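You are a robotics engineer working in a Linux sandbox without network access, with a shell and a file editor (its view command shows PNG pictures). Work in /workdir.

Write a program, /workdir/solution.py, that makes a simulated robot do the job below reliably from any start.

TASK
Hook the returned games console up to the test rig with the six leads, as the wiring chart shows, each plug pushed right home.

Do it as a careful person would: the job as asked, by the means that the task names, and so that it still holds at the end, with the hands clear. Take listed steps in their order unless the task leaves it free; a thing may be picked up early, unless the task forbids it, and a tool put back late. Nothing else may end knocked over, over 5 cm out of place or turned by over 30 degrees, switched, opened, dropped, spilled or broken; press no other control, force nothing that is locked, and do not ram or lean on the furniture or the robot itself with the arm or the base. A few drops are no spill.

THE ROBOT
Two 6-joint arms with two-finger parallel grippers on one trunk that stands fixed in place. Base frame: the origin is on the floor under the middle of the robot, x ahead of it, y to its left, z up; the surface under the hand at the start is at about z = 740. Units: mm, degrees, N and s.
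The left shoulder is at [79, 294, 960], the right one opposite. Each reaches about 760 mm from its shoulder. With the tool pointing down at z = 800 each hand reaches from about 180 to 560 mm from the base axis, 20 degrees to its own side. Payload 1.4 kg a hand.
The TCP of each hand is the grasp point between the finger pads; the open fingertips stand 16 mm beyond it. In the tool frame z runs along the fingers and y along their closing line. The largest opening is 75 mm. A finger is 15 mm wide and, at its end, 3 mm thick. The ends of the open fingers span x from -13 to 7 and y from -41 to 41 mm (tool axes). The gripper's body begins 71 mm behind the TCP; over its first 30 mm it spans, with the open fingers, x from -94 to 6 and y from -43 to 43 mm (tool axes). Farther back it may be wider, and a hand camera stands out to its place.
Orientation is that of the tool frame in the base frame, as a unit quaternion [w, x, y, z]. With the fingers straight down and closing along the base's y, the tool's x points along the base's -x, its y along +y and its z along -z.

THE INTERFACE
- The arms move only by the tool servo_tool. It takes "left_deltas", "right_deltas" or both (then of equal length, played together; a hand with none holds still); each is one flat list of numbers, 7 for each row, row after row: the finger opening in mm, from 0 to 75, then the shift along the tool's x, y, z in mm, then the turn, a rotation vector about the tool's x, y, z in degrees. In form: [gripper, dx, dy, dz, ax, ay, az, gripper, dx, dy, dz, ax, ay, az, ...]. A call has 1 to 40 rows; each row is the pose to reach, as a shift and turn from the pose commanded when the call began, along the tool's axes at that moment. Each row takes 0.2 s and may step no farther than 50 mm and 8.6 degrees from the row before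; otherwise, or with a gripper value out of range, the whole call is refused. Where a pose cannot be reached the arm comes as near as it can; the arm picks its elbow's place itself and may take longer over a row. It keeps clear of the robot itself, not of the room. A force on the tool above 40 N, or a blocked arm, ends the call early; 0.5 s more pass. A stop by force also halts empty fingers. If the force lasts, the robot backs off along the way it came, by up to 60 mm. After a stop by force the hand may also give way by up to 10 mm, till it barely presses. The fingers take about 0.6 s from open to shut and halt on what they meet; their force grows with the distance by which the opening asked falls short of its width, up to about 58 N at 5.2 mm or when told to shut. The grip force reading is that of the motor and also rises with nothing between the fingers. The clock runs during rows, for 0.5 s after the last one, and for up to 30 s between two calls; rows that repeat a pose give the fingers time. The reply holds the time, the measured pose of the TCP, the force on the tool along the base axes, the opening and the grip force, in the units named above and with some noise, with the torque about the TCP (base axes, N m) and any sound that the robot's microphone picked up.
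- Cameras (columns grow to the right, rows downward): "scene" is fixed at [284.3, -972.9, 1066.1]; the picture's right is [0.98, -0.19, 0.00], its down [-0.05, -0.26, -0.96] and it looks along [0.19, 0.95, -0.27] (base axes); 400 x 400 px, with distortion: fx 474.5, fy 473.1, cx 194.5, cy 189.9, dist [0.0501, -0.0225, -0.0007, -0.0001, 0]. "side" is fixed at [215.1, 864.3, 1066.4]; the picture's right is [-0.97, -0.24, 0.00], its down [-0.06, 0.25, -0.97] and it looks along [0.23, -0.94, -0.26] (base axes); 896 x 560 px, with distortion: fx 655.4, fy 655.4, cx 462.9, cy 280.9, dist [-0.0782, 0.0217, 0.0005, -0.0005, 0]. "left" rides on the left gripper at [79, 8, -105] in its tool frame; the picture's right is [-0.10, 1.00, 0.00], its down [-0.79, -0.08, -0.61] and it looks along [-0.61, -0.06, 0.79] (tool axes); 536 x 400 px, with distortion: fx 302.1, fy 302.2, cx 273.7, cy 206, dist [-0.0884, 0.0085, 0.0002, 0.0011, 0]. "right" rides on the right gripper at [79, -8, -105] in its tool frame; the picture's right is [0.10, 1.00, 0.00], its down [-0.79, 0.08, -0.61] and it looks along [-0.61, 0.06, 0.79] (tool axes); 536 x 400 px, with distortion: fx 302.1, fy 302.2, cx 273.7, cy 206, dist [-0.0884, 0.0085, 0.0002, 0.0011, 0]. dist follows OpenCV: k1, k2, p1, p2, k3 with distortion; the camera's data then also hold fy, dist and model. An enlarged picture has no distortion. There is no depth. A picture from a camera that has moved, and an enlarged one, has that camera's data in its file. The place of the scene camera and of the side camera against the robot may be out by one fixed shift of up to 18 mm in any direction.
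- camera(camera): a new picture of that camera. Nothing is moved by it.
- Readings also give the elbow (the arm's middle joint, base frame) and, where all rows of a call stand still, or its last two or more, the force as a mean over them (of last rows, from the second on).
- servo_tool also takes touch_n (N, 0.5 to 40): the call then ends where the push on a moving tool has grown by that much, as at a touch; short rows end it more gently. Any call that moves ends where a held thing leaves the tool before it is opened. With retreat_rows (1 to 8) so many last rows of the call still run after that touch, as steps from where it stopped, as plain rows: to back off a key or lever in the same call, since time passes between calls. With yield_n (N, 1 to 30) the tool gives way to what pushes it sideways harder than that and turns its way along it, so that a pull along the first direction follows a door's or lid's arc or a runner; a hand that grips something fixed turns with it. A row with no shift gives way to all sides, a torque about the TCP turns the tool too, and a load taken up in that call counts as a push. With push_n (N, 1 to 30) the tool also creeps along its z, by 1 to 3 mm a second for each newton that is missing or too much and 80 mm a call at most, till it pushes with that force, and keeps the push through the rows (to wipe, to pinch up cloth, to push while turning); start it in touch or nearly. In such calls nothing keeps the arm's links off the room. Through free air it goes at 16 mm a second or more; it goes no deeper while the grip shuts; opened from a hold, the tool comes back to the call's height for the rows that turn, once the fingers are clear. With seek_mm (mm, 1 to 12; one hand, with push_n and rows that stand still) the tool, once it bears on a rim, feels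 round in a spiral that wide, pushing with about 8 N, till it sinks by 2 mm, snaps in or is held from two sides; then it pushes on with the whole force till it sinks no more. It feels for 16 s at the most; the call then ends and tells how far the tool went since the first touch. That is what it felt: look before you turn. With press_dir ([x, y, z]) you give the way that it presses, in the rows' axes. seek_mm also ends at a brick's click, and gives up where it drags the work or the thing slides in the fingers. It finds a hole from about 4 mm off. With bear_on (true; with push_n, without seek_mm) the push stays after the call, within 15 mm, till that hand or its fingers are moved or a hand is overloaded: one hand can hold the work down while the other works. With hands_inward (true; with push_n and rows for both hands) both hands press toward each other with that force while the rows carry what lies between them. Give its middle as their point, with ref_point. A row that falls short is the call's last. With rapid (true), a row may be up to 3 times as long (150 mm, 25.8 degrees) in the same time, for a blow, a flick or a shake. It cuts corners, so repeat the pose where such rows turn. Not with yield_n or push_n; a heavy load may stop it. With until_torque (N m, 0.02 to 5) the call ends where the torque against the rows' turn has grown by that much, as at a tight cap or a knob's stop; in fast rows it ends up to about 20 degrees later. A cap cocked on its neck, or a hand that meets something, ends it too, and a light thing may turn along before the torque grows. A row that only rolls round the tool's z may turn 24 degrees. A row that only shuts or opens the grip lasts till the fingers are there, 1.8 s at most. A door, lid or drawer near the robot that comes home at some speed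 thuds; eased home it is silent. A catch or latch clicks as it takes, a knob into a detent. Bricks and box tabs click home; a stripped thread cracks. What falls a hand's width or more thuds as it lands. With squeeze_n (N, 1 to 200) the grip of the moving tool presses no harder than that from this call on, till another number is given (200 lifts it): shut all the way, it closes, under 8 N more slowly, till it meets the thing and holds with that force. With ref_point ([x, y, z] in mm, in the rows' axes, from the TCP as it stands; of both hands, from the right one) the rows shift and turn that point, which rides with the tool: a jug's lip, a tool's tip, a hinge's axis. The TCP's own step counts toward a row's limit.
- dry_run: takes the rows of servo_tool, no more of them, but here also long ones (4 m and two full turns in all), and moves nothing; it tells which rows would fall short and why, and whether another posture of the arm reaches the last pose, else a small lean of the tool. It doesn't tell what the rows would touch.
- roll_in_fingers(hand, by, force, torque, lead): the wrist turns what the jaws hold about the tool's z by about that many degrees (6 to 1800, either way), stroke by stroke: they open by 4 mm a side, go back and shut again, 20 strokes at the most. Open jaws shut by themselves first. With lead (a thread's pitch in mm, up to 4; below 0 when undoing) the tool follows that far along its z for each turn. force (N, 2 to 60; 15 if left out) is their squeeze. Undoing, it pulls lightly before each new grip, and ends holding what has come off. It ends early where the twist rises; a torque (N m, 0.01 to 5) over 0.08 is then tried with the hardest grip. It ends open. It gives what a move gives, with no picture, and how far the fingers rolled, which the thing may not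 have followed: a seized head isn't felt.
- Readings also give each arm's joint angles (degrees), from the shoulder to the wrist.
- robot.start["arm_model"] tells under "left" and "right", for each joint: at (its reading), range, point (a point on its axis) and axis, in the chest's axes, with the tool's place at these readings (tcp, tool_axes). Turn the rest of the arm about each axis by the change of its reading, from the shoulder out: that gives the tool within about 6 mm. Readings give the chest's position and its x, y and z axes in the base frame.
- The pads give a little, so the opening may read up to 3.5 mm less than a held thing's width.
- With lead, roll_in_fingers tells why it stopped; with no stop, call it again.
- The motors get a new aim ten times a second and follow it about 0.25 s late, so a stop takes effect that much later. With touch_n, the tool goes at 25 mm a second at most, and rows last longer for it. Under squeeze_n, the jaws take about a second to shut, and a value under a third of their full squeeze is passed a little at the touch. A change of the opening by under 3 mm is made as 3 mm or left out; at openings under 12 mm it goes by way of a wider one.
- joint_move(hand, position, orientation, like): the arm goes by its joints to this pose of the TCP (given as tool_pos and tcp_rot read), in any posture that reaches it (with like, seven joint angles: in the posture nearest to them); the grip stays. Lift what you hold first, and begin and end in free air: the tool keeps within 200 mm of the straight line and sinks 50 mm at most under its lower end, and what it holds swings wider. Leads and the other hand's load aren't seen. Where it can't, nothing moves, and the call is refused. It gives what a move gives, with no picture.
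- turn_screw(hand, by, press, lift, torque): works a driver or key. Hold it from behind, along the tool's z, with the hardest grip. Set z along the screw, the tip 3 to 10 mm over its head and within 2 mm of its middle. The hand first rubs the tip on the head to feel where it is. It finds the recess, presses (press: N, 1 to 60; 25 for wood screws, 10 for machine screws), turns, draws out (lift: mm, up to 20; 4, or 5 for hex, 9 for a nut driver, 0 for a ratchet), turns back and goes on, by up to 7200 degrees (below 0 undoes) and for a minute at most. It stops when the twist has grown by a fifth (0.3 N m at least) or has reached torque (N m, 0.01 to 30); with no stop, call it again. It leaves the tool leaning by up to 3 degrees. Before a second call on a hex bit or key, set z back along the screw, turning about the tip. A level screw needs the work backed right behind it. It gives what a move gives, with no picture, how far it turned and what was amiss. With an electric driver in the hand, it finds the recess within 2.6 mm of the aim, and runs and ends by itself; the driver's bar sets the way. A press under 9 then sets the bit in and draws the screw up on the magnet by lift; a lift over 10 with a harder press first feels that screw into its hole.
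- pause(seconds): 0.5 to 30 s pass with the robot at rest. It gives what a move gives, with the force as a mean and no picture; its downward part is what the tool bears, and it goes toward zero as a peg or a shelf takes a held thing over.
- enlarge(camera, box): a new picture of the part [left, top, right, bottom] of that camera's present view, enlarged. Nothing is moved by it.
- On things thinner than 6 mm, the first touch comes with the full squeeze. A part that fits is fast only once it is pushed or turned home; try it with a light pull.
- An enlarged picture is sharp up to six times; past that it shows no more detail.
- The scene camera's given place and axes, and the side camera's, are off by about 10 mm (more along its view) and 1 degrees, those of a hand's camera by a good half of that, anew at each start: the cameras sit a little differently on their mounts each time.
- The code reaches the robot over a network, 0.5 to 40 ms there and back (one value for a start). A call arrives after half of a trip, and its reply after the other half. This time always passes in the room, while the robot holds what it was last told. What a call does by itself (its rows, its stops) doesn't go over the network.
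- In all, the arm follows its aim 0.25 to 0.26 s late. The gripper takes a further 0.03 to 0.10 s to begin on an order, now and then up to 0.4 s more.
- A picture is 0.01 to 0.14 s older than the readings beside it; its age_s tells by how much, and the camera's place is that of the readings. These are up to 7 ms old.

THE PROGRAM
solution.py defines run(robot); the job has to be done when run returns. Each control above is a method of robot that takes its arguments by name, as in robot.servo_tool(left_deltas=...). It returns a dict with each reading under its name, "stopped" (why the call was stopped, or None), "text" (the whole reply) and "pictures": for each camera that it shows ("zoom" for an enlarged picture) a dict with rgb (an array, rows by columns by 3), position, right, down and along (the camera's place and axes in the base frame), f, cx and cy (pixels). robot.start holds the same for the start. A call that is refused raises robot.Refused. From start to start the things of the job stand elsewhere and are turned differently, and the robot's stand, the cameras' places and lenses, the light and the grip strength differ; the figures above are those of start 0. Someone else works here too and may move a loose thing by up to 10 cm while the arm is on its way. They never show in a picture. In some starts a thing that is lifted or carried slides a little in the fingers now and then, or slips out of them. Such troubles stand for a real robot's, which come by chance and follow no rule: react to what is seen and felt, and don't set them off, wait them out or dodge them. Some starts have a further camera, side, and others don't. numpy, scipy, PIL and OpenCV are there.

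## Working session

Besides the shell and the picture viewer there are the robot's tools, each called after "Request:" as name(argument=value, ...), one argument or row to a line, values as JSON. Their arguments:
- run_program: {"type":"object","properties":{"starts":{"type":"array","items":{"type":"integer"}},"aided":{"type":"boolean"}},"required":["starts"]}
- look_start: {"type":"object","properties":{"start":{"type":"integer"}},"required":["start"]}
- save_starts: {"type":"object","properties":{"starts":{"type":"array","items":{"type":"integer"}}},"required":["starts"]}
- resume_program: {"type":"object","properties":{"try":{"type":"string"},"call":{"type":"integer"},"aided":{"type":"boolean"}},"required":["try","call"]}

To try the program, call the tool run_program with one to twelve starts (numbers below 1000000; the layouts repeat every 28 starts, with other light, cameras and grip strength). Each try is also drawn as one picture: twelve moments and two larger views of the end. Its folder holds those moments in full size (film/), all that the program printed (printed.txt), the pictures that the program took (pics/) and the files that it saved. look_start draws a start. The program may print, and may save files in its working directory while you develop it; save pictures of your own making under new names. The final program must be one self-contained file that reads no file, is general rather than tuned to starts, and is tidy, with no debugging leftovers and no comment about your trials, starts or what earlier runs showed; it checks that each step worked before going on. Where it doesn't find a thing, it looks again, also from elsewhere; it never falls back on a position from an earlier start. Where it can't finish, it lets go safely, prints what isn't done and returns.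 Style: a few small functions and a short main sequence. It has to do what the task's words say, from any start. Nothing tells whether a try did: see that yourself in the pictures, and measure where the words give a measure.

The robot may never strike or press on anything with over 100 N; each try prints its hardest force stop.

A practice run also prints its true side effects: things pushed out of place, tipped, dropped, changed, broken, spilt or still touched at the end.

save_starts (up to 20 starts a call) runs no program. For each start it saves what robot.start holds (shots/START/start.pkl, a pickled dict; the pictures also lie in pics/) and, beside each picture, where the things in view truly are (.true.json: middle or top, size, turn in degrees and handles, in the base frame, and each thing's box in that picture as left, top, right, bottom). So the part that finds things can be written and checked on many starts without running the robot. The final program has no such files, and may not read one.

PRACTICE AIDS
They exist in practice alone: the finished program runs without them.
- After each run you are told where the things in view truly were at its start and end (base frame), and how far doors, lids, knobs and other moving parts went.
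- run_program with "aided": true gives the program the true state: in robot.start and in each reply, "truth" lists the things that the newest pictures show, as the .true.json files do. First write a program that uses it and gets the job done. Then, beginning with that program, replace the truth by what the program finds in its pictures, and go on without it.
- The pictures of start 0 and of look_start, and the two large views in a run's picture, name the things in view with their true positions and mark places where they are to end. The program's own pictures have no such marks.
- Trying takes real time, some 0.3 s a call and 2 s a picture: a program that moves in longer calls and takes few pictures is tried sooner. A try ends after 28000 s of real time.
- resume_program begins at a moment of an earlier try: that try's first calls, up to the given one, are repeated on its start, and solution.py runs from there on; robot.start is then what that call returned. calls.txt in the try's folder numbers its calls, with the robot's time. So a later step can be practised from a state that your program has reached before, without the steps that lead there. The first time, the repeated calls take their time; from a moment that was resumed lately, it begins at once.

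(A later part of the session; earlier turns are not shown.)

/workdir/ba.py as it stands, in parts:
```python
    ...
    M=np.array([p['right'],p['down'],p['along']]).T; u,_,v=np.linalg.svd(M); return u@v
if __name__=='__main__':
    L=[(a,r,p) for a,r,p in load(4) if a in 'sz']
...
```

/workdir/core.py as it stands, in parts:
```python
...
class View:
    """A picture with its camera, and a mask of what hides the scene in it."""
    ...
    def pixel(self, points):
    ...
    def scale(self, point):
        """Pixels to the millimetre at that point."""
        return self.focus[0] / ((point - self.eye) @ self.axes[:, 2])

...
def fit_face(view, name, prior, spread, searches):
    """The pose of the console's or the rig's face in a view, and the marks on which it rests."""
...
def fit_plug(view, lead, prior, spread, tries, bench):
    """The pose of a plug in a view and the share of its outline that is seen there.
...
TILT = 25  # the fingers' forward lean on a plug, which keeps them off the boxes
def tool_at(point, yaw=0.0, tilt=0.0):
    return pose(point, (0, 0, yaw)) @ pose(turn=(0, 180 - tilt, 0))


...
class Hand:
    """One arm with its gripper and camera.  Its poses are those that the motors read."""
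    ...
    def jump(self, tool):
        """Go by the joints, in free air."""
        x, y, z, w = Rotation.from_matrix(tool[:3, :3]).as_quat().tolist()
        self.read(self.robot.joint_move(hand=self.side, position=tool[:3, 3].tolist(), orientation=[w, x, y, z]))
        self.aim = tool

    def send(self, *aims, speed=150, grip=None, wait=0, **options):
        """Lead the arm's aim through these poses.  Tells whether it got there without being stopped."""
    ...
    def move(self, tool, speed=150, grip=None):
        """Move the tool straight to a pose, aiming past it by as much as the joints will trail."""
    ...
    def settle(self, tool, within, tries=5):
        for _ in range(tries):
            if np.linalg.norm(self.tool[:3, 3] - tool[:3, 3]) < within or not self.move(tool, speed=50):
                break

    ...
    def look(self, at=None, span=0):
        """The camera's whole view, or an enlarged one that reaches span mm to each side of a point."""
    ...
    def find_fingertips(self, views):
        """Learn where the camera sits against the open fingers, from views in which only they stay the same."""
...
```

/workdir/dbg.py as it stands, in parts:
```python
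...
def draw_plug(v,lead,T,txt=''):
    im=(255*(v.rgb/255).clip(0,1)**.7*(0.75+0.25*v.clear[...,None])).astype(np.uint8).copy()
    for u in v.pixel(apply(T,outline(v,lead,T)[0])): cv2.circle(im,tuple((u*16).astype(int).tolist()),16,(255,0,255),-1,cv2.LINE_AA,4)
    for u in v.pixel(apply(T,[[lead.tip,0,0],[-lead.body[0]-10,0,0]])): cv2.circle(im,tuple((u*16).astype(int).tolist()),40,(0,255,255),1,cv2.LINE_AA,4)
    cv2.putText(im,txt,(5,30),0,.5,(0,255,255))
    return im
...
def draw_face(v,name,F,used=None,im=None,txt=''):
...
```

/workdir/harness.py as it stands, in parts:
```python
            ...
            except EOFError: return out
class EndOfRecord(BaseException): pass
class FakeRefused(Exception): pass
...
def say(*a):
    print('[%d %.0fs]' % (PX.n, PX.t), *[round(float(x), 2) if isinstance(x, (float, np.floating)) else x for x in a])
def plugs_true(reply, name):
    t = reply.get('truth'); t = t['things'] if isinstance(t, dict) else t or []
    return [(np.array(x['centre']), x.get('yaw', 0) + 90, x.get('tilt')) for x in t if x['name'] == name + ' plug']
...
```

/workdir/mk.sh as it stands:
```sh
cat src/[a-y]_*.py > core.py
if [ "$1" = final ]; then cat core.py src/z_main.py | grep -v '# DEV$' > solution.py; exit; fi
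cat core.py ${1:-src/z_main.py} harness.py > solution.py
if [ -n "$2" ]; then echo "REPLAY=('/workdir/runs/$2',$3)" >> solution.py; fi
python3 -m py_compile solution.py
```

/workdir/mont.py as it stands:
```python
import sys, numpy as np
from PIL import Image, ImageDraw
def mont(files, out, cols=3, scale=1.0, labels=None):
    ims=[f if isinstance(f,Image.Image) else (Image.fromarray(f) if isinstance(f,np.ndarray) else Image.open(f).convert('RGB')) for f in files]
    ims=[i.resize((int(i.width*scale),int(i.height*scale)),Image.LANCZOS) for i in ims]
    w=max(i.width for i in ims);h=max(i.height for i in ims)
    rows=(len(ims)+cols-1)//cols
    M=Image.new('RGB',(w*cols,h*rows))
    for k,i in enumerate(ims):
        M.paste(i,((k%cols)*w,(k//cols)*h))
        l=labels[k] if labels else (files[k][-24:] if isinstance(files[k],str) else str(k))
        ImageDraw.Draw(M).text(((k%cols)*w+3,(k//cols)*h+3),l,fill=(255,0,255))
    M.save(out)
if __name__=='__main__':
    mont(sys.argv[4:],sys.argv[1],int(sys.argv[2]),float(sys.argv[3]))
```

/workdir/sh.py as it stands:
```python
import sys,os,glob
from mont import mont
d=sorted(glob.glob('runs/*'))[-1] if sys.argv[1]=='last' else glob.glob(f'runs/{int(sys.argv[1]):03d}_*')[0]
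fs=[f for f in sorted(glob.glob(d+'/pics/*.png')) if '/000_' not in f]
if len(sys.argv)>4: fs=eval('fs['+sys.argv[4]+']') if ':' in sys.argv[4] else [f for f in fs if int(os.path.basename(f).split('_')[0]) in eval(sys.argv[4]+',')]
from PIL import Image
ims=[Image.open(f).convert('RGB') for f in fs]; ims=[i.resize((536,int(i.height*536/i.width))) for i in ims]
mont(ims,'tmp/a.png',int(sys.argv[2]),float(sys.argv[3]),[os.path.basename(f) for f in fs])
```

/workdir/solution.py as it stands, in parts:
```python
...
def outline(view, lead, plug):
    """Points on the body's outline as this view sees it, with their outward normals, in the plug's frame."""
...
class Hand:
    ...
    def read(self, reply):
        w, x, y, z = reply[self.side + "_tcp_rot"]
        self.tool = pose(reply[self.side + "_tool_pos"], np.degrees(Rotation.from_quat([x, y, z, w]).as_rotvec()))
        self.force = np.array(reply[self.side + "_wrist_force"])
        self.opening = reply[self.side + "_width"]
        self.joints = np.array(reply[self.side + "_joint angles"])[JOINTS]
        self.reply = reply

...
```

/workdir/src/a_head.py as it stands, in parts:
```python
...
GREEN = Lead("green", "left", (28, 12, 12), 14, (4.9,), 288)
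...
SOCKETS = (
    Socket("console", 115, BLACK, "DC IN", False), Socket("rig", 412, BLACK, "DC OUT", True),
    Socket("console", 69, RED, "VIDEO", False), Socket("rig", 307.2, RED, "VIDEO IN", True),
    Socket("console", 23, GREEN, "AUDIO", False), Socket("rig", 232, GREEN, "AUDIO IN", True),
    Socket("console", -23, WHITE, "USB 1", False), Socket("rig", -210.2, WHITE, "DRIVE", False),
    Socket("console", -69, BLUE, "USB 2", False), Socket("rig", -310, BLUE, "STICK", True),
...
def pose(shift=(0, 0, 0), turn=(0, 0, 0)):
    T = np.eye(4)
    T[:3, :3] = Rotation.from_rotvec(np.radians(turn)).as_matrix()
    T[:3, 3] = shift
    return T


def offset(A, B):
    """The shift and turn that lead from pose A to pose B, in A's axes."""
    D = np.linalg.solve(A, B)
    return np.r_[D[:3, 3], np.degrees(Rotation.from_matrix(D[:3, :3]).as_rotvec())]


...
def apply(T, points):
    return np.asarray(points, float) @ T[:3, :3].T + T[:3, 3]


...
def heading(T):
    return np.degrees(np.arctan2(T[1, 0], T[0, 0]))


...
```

```bash
cd /workdir && cat > x_common.py <<'E'

def side_zoom(robot, at, span):
    v = View(robot.start['pictures']['side']); u = v.pixel(np.asarray(at, float)); h = span * v.scale(np.asarray(at, float))
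    robot.enlarge(camera='side', box=[int(u[0] - h), int(u[1] - h * .625), int(u[0] + h), int(u[1] + h * .625)])
def calib(h):
    V = []
    for k, y in enumerate((350, 200, 50)):
        T = tool_at([380, h.sign * y, 880], 0, -5)
        h.jump(T) if k == 0 else h.send(T, speed=240)
        V.append(h.look())
    h.find_fingertips(V)
    return np.median(V[1].rgb[:150].reshape(-1, 3), 0)
def hold_of(lead, back=23):
    return tool_at([-back, 0, 16.5 - lead.body[2] / 2], 0, TILT)
def steps(xs=(0,), ys=(0,), zs=(0,), rolls=(0,), pitches=(0,), yaws=(0,)):
    return np.array(list(itertools.product(xs, ys, zs, rolls, pitches, yaws)), float)
def grasp(robot, h, lead, P, bench):
    G = hold_of(lead)
    h.send(pose([0, 0, 40]) @ P @ G, speed=240, grip=lead.body[1] + 22)
    v = h.look(apply(P, [-15, 0, 0]), 50)
    r = np.arange(-14, 15, 2)
    P, q = fit_plug(v, lead, P, (15, 15, 8, 3, 3, 10), steps(r, r), bench); say('plug', P[:3, 3], heading(P), q)
    P = pose(P[:3, 3], [0, 0, heading(P)])
    h.move(pose([0, 0, 16]) @ P @ G, speed=80)
    v = h.look(apply(P, [-15, 0, 0]), 35); r = np.arange(-4, 5, 2)
    P, q = fit_plug(v, lead, P, (5, 5, 4, 3, 3, 5), steps(r, r), bench); say('plug', P[:3, 3], heading(P), q)
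    P = pose(P[:3, 3], [0, 0, heading(P)])
    h.move(pose([0, 0, 5]) @ P @ G, speed=60); say(offset(P @ G, h.tool))
    for i in range(4):
        z = h.tool[2, 3]; h.send(pose([0, 0, -3]) @ h.aim); say(offset(P @ G, h.tool), h.force)
        if z - h.tool[2, 3] < 1: break
    held = np.linalg.solve(h.tool, P)
    h.send(h.aim, grip=0, wait=3); say('width', h.opening)
    h.send(pose([0, 0, 40]) @ h.aim)
    return held
def in_hand(h, lead, held, bench, v=None, spread=(3, 2, 2, 1.5, 4, 1.5)):
    v = v or h.look(apply(h.tool @ held, [-10, 0, 0]), 30); r = np.arange(-3, 4, 1.5)
    P, q = fit_plug(v, lead, v.tool @ held, spread, steps(r, r, pitches=(-4, 0, 4)), bench)
    held = np.linalg.solve(v.tool, P); say('held', offset(np.linalg.inv(hold_of(lead)), held), q)
    return held
E
cat x_common.py - > e8.py <<'E'
def run(robot):
    h = Hand(robot, 'left'); bench = calib(h); say(h.eye_shift, bench)
    h.send(tool_at([420, 200, 830], 0, 20)); v = h.look()
    rig, u = fit_face(v, 'rig', pose((531, -40, 772)), (20, 100, 10, 3, 3, 5), [((140, 40), 1.5), ((6, 6), .8), ((3, 3), .4)]); say(offset(np.eye(4), rig), len(u))
    lead = GREEN; s = SOCKETS[5]
    c, yaw, _ = max(plugs_true(robot.start, lead.name), key=lambda p: p[0][1])
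    P = pose(c, [0, 0, yaw]) @ pose([(lead.body[0] + 10 - lead.tip) / 2, 0, 0])
    held = grasp(robot, h, lead, P, bench)
    held = in_hand(h, lead, held, bench)
    G = np.linalg.inv(held)
    h.send(rig @ pose([-lead.tip - 40, s.y, 20]) @ G)
    for gap in (25, 15, 8):
        h.move(rig @ pose([-lead.tip - gap, s.y, 0]) @ G, speed=50)
        v = h.look(apply(rig, [-10, s.y, 0]), 70)
        rig, u = fit_face(v, 'rig', rig, (8, 8, 8, 2, 2, 2), [((15, 15), .8), ((3, 3), .4), ((1.5, 1.5), .25)]); say(offset(np.eye(4), rig), len(u))
        held = in_hand(h, lead, held, bench); G = np.linalg.inv(held)
        say('rel', offset(rig @ pose([0, s.y, 0]), h.tool @ held), plugs_true(robot.last, lead.name))
    side_zoom(robot, apply(rig, [-20, s.y, 0]), 60)
E
sh mk.sh e8.py
```

```text
(no output)
```

Request:
run_program(
  starts=[0],
  aided=true,
)

```text
start 0: the program ran to its end; ended at 21 s after 29 calls; force stops 0; side effects: rig green lead a is still touched; picture: runs/011_start0/film.png
truly, at the start (base frame, mm): black lead middle [297.0, 97.0, 742.0]; black plug middle [279.0, 305.0, 746.0], turned 5.0 degrees; black plug middle [314.0, -110.0, 746.0], turned -175.0 degrees; red lead middle [497.0, 212.0, 742.0]; red plug middle [499.0, 419.0, 746.0], turned -1.0 degrees; red plug middle [495.0, 4.0, 746.0], turned 179.0 degrees; green lead middle [389.0, 202.0, 743.0]; green plug middle [384.0, 370.0, 746.0], turned 1.0 degrees; green plug middle [393.0, 34.0, 746.0], turned -179.0 degrees; white lead middle [349.0, -189.0, 742.0]; white plug middle [354.0, -26.0, 745.0], turned 1.0 degrees; white plug middle [327.0, -351.0, 745.0], turned 169.0 degrees; blue lead middle [467.0, -307.0, 742.0]; blue plug middle [451.0, -99.0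, 745.0], turned 4.0 degrees; blue plug middle [483.0, -515.0, 745.0], turned -176.0 degrees; yellow lead middle [384.0, -291.0, 742.0]
truly, at the end (base frame, mm): black lead middle [297.0, 97.0, 742.0]; black plug middle [279.0, 305.0, 746.0], turned 5.0 degrees; black plug middle [314.0, -110.0, 746.0], turned -175.0 degrees; red lead middle [497.0, 212.0, 742.0]; red plug middle [499.0, 419.0, 746.0], turned -1.0 degrees; red plug middle [495.0, 4.0, 746.0], turned 179.0 degrees; green lead middle [373.0, 126.0, 776.0]; green plug middle [484.0, 188.0, 798.0], turned -88.0 degrees; green plug middle [400.0, -2.0, 746.0], turned -134.0 degrees; white lead middle [349.0, -189.0, 742.0]; white plug middle [354.0, -26.0, 745.0], turned 1.0 degrees; white plug middle [327.0, -351.0, 745.0], turned 169.0 degrees; blue lead middle [467.0, -307.0, 742.0]; blue plug middle [451.0, -99.0, 745.0], turned 4.0 degrees; blue plug middle [483.0, -515.0, 745.0], turned -176.0 degrees; yellow lead middle [384.0, -291.0, 742.0]
[6 4s] [ 0.2 -6.1  1.9] [158.3 152.1 118.9]
[8 6s] [543.3 -44.7 777.8   0.1  -1.8   1.4] 22
[10 9s] plug [385.3 389.5 744.2] 92.7 1.0
[12 10s] plug [384.7 388.  744.8] 92.39 1.0
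[13 11s] [-2.8 -0.2 -4.6  0.  -0.1 -0.4]
[14 12s] [-1.4 -0.2 -1.9 -0.  -0.2 -0.3] [1.1 1.1 1.4]
[15 12s] [-1.2 -0.3 -1.6 -0.  -0.2 -0.3] [-0.3  0.8  4.6]
[16 14s] width 11.2
[18 15s] held [ 13.    0.9  -7.6   1.3 -15.1   0.4] 0.72
[21 19s] [543.3 -44.7 777.8   0.1  -1.8   1.4] 0
[22 19s] held [ 11.4  -1.   -6.8   0.6 -15.5   0.1] 0.73
[22 19s] rel [-44.   -1.2   0.6  -0.7   0.   -0.4] [(array([467., 187., 790.]), 1.0, 77), (array([400.,  -2., 746.]), -44.0, 90)]
[24 20s] [543.3 -44.7 777.8   0.1  -1.8   1.4] 0
[25 20s] held [ 16.9   0.4  -9.1  -1.7 -21.1  -1.1] 0.6
[25 20s] rel [-25.8   1.3  -4.3  -2.4  -5.4  -1.2] [(array([481., 188., 789.]), 1.0, 77), (array([400.,  -2., 746.]), -44.0, 90)]
[27 21s] [538.6 -47.6 773.5   0.4  -1.2   0.9] 7
[28 21s] held [ 16.4   0.7  -8.9  -2.7 -20.1  -0.9] 0.63
[28 21s] rel [-22.3   3.3   3.5  -1.5   0.3   0.7] [(array([484., 188., 798.]), 2.0, 71), (array([400.,  -2., 746.]), -44.0, 90)]
```

```bash
cd /workdir && python3 sh.py last 3 1.0 '4:'
```

```text
(no output)
```

View /workdir/tmp/a.png

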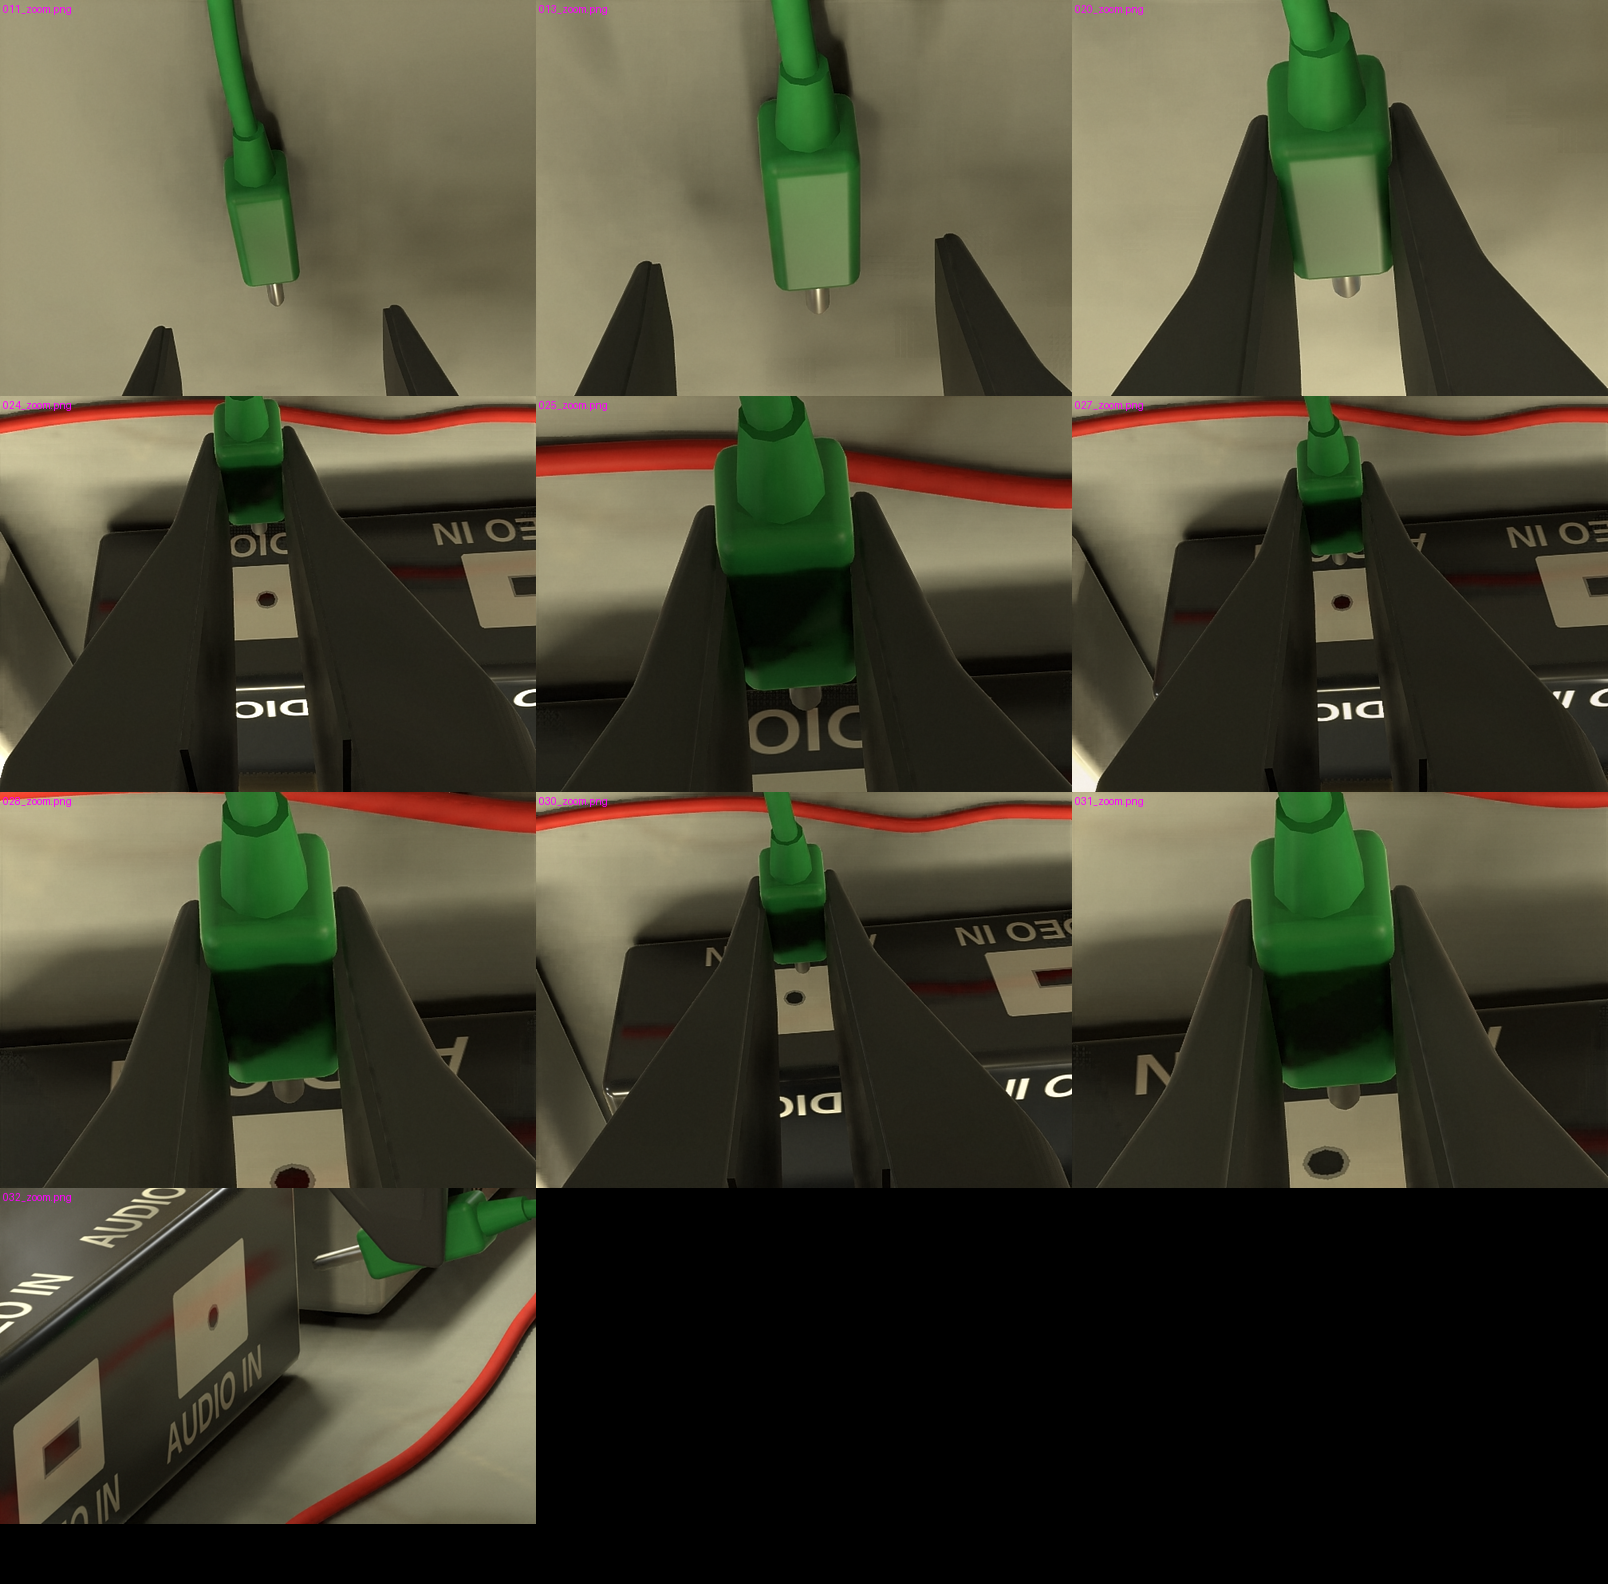

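```bash
cd /workdir && cat > rp.py <<'E'
"""offline replay: python3 rp.py run_dir [upto]; executes solution.py on the record with hooks drawing into IMS"""
import sys, os, numpy as np
def replay(run_dir, upto=10**9, hook=None, path='solution.py', **over):
    g={'__name__':'sol'}; exec(compile(open(path).read(),path,'exec'),g)
    px=g['Proxy'](None,('/workdir/runs/'+run_dir,upto),save=False); g['PX']=px; g.update(over)
    if hook: hook(g)
    try: g['_main'](px)
    except g['EndOfRecord']: pass
    return g
E
cat > t5.py <<'E'
from dbg import *
from rp import replay
ims=[]
def hook(g):
    fp,ff=g['fit_plug'],g['fit_face']
    def fp2(v,lead,prior,*a):
        r=fp(v,lead,prior,*a); im=draw_plug(v,lead,r[0],'%.2f'%r[1])
        for u in v.pixel(apply(prior,outline(v,lead,prior)[0])): cv2.circle(im,tuple((u*16).astype(int).tolist()),16,(0,255,255),-1,cv2.LINE_AA,4)
        ims.append(im); return r
    def ff2(v,name,prior,*a):
        r=ff(v,name,prior,*a); ims.append(draw_face(v,name,*r)); return r
    g['fit_plug'],g['fit_face']=fp2,ff2
replay('011_start0',hook=hook)
mont(ims[1:],'tmp/a.png',3,1.0)
E
python3 t5.py
```

```text
[6 4s] [ 0.2 -6.1  1.9] [158.3 152.1 118.9]
[8 6s] [543.3 -44.7 777.8   0.1  -1.8   1.4] 22
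[10 9s] plug [385.3 389.5 744.2] 92.7 1.0
[12 10s] plug [384.7 388.  744.8] 92.39 1.0
[13 11s] [-2.8 -0.2 -4.6  0.  -0.1 -0.4]
[14 12s] [-1.4 -0.2 -1.9 -0.  -0.2 -0.3] [1.1 1.1 1.4]
[15 12s] [-1.2 -0.3 -1.6 -0.  -0.2 -0.3] [-0.3  0.8  4.6]
[16 14s] width 11.2
[18 15s] held [ 13.    0.9  -7.6   1.3 -15.1   0.4] 0.72
[21 19s] [543.3 -44.7 777.8   0.1  -1.8   1.4] 0
[22 19s] held [ 11.4  -1.   -6.8   0.6 -15.5   0.1] 0.73
[22 19s] rel [-44.   -1.2   0.6  -0.7   0.   -0.4] [(array([467., 187., 790.]), 1.0, 77), (array([400.,  -2., 746.]), -44.0, 90)]
[24 20s] [543.3 -44.7 777.8   0.1  -1.8   1.4] 0
[25 20s] held [ 16.9   0.4  -9.1  -1.7 -21.1  -1.1] 0.6
[25 20s] rel [-25.8   1.3  -4.3  -2.4  -5.4  -1.2] [(array([481., 188., 789.]), 1.0, 77), (array([400.,  -2., 746.]), -44.0, 90)]
[27 21s] [538.6 -47.6 773.5   0.4  -1.2   0.9] 7
[28 21s] held [ 16.4   0.7  -8.9  -2.7 -20.1  -0.9] 0.63
[28 21s] rel [-22.3   3.3   3.5  -1.5   0.3   0.7] [(array([484., 188., 798.]), 2.0, 71), (array([400.,  -2., 746.]), -44.0, 90)]
```

View /workdir/tmp/a.png

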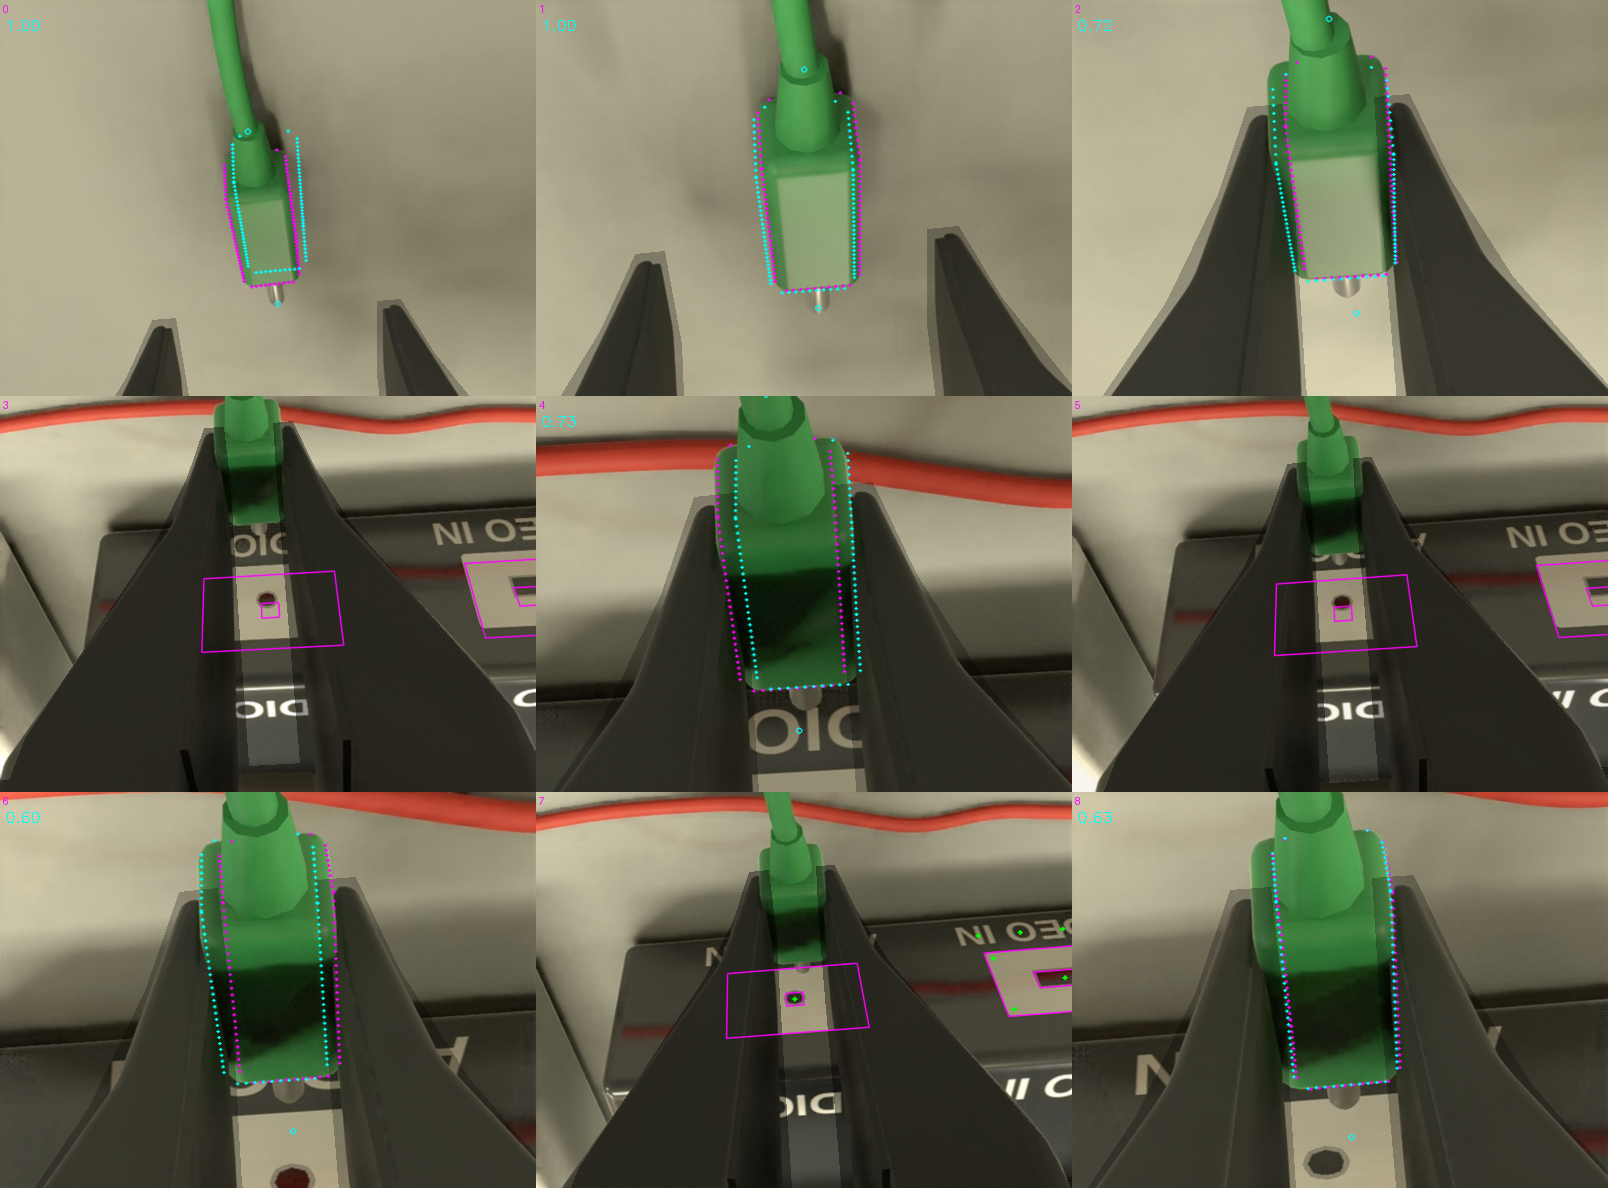

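```bash
cd /workdir && cat x_common.py - > e8.py <<'E'
def run(robot):
    h = Hand(robot, 'left'); bench = calib(h); say(h.eye_shift, bench)
    h.send(tool_at([420, 200, 830], 0, 20)); v = h.look()
    rig, u = fit_face(v, 'rig', pose((531, -40, 772)), (20, 100, 10, 3, 3, 5), [((140, 40), 1.5), ((6, 6), .8), ((3, 3), .4)]); say(offset(np.eye(4), rig), len(u))
    lead = GREEN; s = SOCKETS[5]
    c, yaw, _ = max(plugs_true(robot.start, lead.name), key=lambda p: p[0][1])
    P = pose(c, [0, 0, yaw]) @ pose([(lead.body[0] + 10 - lead.tip) / 2, 0, 0])
    held = grasp(robot, h, lead, P, bench)
    G = np.linalg.inv(held)
    h.send(rig @ pose([-lead.tip - 40, s.y, 20]) @ G)
    def rel():
        return offset(rig @ pose([0, s.y, 0]), h.tool @ held)
    for gap in (25, 15, 8, 4):
        h.move(rig @ pose([-lead.tip - gap, s.y, 0]) @ G, speed=50)
        v = h.look()
        rig, u = fit_face(v, 'rig', rig, (8, 8, 8, 2, 2, 2), [((10, 10), .5), ((2, 2), .3)]); say(offset(np.eye(4), rig), len(u))
        say('rel', rel(), plugs_true(robot.last, lead.name)[:1])
    h.settle(rig @ pose([-lead.tip - 3, s.y, 0]) @ G, 0.5)
    say('rel', rel())
    h.look(apply(rig, [-10, s.y, 0]), 30)
    side_zoom(robot, apply(rig, [-20, s.y, 0]), 60)
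    for i in range(14):
        h.send(pose(rig[:3, 0] * 3) @ h.aim, wait=1)
        say('rel', rel(), 'F', h.force, plugs_true(robot.last, lead.name)[:1], h.reply['stopped'], [l for l in h.reply['text'].split('\n') if not l.startswith(('left_', 'right_', 'chest', 'time', 'truth'))])
        if i in (3, 7, 13): side_zoom(robot, apply(rig, [-20, s.y, 0]), 60); h.look(apply(rig, [-10, s.y, 0]), 30)
E
sh mk.sh e8.py 011_start0 17
```

```text
(no output)
```

Request:
resume_program(
  try="011_start0",
  call=17,
  aided=true,
)

```text
start 0: the program ran to its end; ended at 39 s after 36 calls; force stops 0; side effects: rig green lead a is still touched; picture: runs/012_start0/film.png
truly, at the start (base frame, mm): black lead middle [297.0, 97.0, 742.0]; black plug middle [279.0, 305.0, 746.0], turned 5.0 degrees; black plug middle [314.0, -110.0, 746.0], turned -175.0 degrees; red lead middle [497.0, 212.0, 742.0]; red plug middle [499.0, 419.0, 746.0], turned -1.0 degrees; red plug middle [495.0, 4.0, 746.0], turned 179.0 degrees; green lead middle [389.0, 202.0, 743.0]; green plug middle [384.0, 370.0, 746.0], turned 1.0 degrees; green plug middle [393.0, 34.0, 746.0], turned -179.0 degrees; white lead middle [349.0, -189.0, 742.0]; white plug middle [354.0, -26.0, 745.0], turned 1.0 degrees; white plug middle [327.0, -351.0, 745.0], turned 169.0 degrees; blue lead middle [467.0, -307.0, 742.0]; blue plug middle [451.0, -99.0, 745.0], turned 4.0 degrees; blue plug middle [483.0, -515.0, 745.0], turned -176.0 degrees; yellow lead middle [384.0, -291.0, 742.0]
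truly, at the end (base frame, mm): black lead middle [297.0, 97.0, 742.0]; black plug middle [279.0, 305.0, 746.0], turned 5.0 degrees; black plug middle [314.0, -110.0, 746.0], turned -175.0 degrees; red lead middle [497.0, 212.0, 742.0]; red plug middle [499.0, 419.0, 746.0], turned -1.0 degrees; red plug middle [495.0, 4.0, 746.0], turned 179.0 degrees; green lead middle [393.0, 127.0, 754.0]; green plug middle [516.0, 187.0, 775.0], turned -90.0 degrees; green plug middle [398.0, -9.0, 746.0], turned -141.0 degrees; white lead middle [349.0, -189.0, 742.0]; white plug middle [354.0, -26.0, 745.0], turned 1.0 degrees; white plug middle [327.0, -351.0, 745.0], turned 169.0 degrees; blue lead middle [467.0, -307.0, 742.0]; blue plug middle [451.0, -99.0, 745.0], turned 4.0 degrees; blue plug middle [483.0, -515.0, 745.0], turned -176.0 degrees; yellow lead middle [384.0, -291.0, 742.0]
-1.1   0.    0.1   0.2]
[34 27s] rel [-16.1   0.8   0.7   0.   -0.    0.2] F [-1.5  0.  -0.6] [(array([502., 187., 776.]), 1.0, 92)] None ["left joints allow a turn about the tool's z of: [140.0, -100.0]"]
[35 28s] rel [-10.1  -0.5   5.5  -0.   -0.7  -0.1] F [-2.4  0.1 -0.9] [(array([508., 186., 781.]), 1.0, 92)] None ["left joints allow a turn about the tool's z of: [140.0, -100.0]"]
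[36 29s] rel [-9.2 -0.9  7.4 -0.1 -0.1 -0.1] F [-1.6  0.2  0. ] [(array([509., 186., 783.]), 1.0, 92)] None ["left joints allow a turn about the tool's z of: [140.0, -100.0]"]
[37 30s] rel [-9.1 -0.7  7.3 -0.3  0.1 -0.1] F [-5.5  1.1  0. ] [(array([509., 186., 783.]), 1.0, 91)] None ["left joints allow a turn about the tool's z of: [140.0, -100.0]"]
[40 31s] rel [-9.3 -0.5  5.8 -0.1  0.7 -0.1] F [-5.8  1.2  0.3] [(array([509., 186., 782.]), 1.0, 91)] None ["left joints allow a turn about the tool's z of: [140.0, -100.0]"]
[41 32s] rel [-9.2 -0.3  4.1 -0.1  1.4 -0.2] F [-5.8  0.6  2.3] [(array([509., 186., 781.]), 1.0, 90)] None ["left joints allow a turn about the tool's z of: [130.0, -100.0]"]
[42 33s] rel [-9.2 -0.2  3.4  0.1  2.  -0.3] F [-6.6  0.5  0.1] [(array([509., 186., 780.]), 0.0, 90)] None ["left joints allow a turn about the tool's z of: [130.0, -100.0]"]
[43 34s] rel [-9.   0.1  2.6  0.1  2.6 -0.3] F [-6.9  1.6  1.3] [(array([509., 186., 780.]), 0.0, 89)] None ["left joints allow a turn about the tool's z of: [130.0, -100.0]"]
[46 35s] rel [-9.2 -0.1  1.7  0.3  3.3 -0.4] F [-7.2  0.3  1.9] [(array([509., 186., 779.]), 0.0, 88)] None ["left joints allow a turn about the tool's z of: [130.0, -100.0]"]
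[47 36s] rel [-9.   0.2  0.9  0.3  4.  -0.5] F [-7.3 -0.5  2. ] [(array([509., 186., 778.]), 0.0, 88)] None ["left joints allow a turn about the tool's z of: [130.0, -100.0]"]
[48 37s] rel [-5.7  0.7 -2.   0.2  4.1 -0.5] F [-5.9  0.5 -0.7] [(array([512., 187., 775.]), 0.0, 87)] None ["left joints allow a turn about the tool's z of: [130.0, -100.0]"]
[49 38s] rel [-4.1  0.7 -2.3  0.3  4.3 -0.5] F [-8.2  0.6  0.5] [(array([514., 187., 775.]), 0.0, 87)] None ["left joints allow a turn about the tool's z of: [130.0, -100.0]"]
[50 38s] rel [-1.6  1.  -2.3  0.3  4.4 -0.5] F [-8.   1.3  0.1] [(array([516., 187., 775.]), 0.0, 87)] None ["left joints allow a turn about the tool's z of: [130.0, -100.0]"]
[51 39s] rel [-1.5  1.  -2.3  0.3  4.8 -0.5] F [-9.2  0.5  0.2] [(array([516., 187., 775.]), 0.0, 87)] None ["left joints allow a turn about the tool's z of: [130.0, -100.0]"]
```

```bash
cd /workdir && cut -c1-150 runs/012_start0/printed.txt | sed -n 8,24p; python3 sh.py last 3 1.0 '-12:'
```

```text
[16 14s] width 11.2
[20 20s] [541.5 -45.8 777.8  -0.3  -1.1   1.2] 10
[20 20s] rel [-40.7  -1.    0.7   0.2  -0.4  -0.3] [(array([479., 185., 777.]), 1.0, 92)]
[22 20s] [539.5 -46.2 777.6  -0.3  -1.1   1. ] 10
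[22 20s] rel [-30.1   2.2  -0.4  -0.1   0.1   0.2] [(array([488., 188., 776.]), 1.0, 92)]
[24 22s] [539.7 -46.  777.6  -0.2  -1.2   1. ] 10
[24 22s] rel [-26.6   1.4  -3.5   0.2   0.7  -0. ] [(array([492., 187., 773.]), 1.0, 91)]
[26 22s] [540.8 -45.8 777.7  -0.3  -1.    1.2] 12
[26 22s] rel [-20.6  -0.4  -1.    0.2   0.2  -0.2] [(array([498., 186., 775.]), 1.0, 91)]
[31 26s] rel [-17.6   0.9  -1.1   0.    0.1   0.2]
[34 27s] rel [-16.1   0.8   0.7   0.   -0.    0.2] F [-1.5  0.  -0.6] [(array([502., 187., 776.]), 1.0, 92)] None ["left joints allow a turn about the
[35 28s] rel [-10.1  -0.5   5.5  -0.   -0.7  -0.1] F [-2.4  0.1 -0.9] [(array([508., 186., 781.]), 1.0, 92)] None ["left joints allow a turn about the
[36 29s] rel [-9.2 -0.9  7.4 -0.1 -0.1 -0.1] F [-1.6  0.2  0. ] [(array([509., 186., 783.]), 1.0, 92)] None ["left joints allow a turn about the tool'
[37 30s] rel [-9.1 -0.7  7.3 -0.3  0.1 -0.1] F [-5.5  1.1  0. ] [(array([509., 186., 783.]), 1.0, 91)] None ["left joints allow a turn about the tool'
[40 31s] rel [-9.3 -0.5  5.8 -0.1  0.7 -0.1] F [-5.8  1.2  0.3] [(array([509., 186., 782.]), 1.0, 91)] None ["left joints allow a turn about the tool'
[41 32s] rel [-9.2 -0.3  4.1 -0.1  1.4 -0.2] F [-5.8  0.6  2.3] [(array([509., 186., 781.]), 1.0, 90)] None ["left joints allow a turn about the tool'
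[42 33s] rel [-9.2 -0.2  3.4  0.1  2.  -0.3] F [-6.6  0.5  0.1] [(array([509., 186., 780.]), 0.0, 90)] None ["left joints allow a turn about the tool'
```

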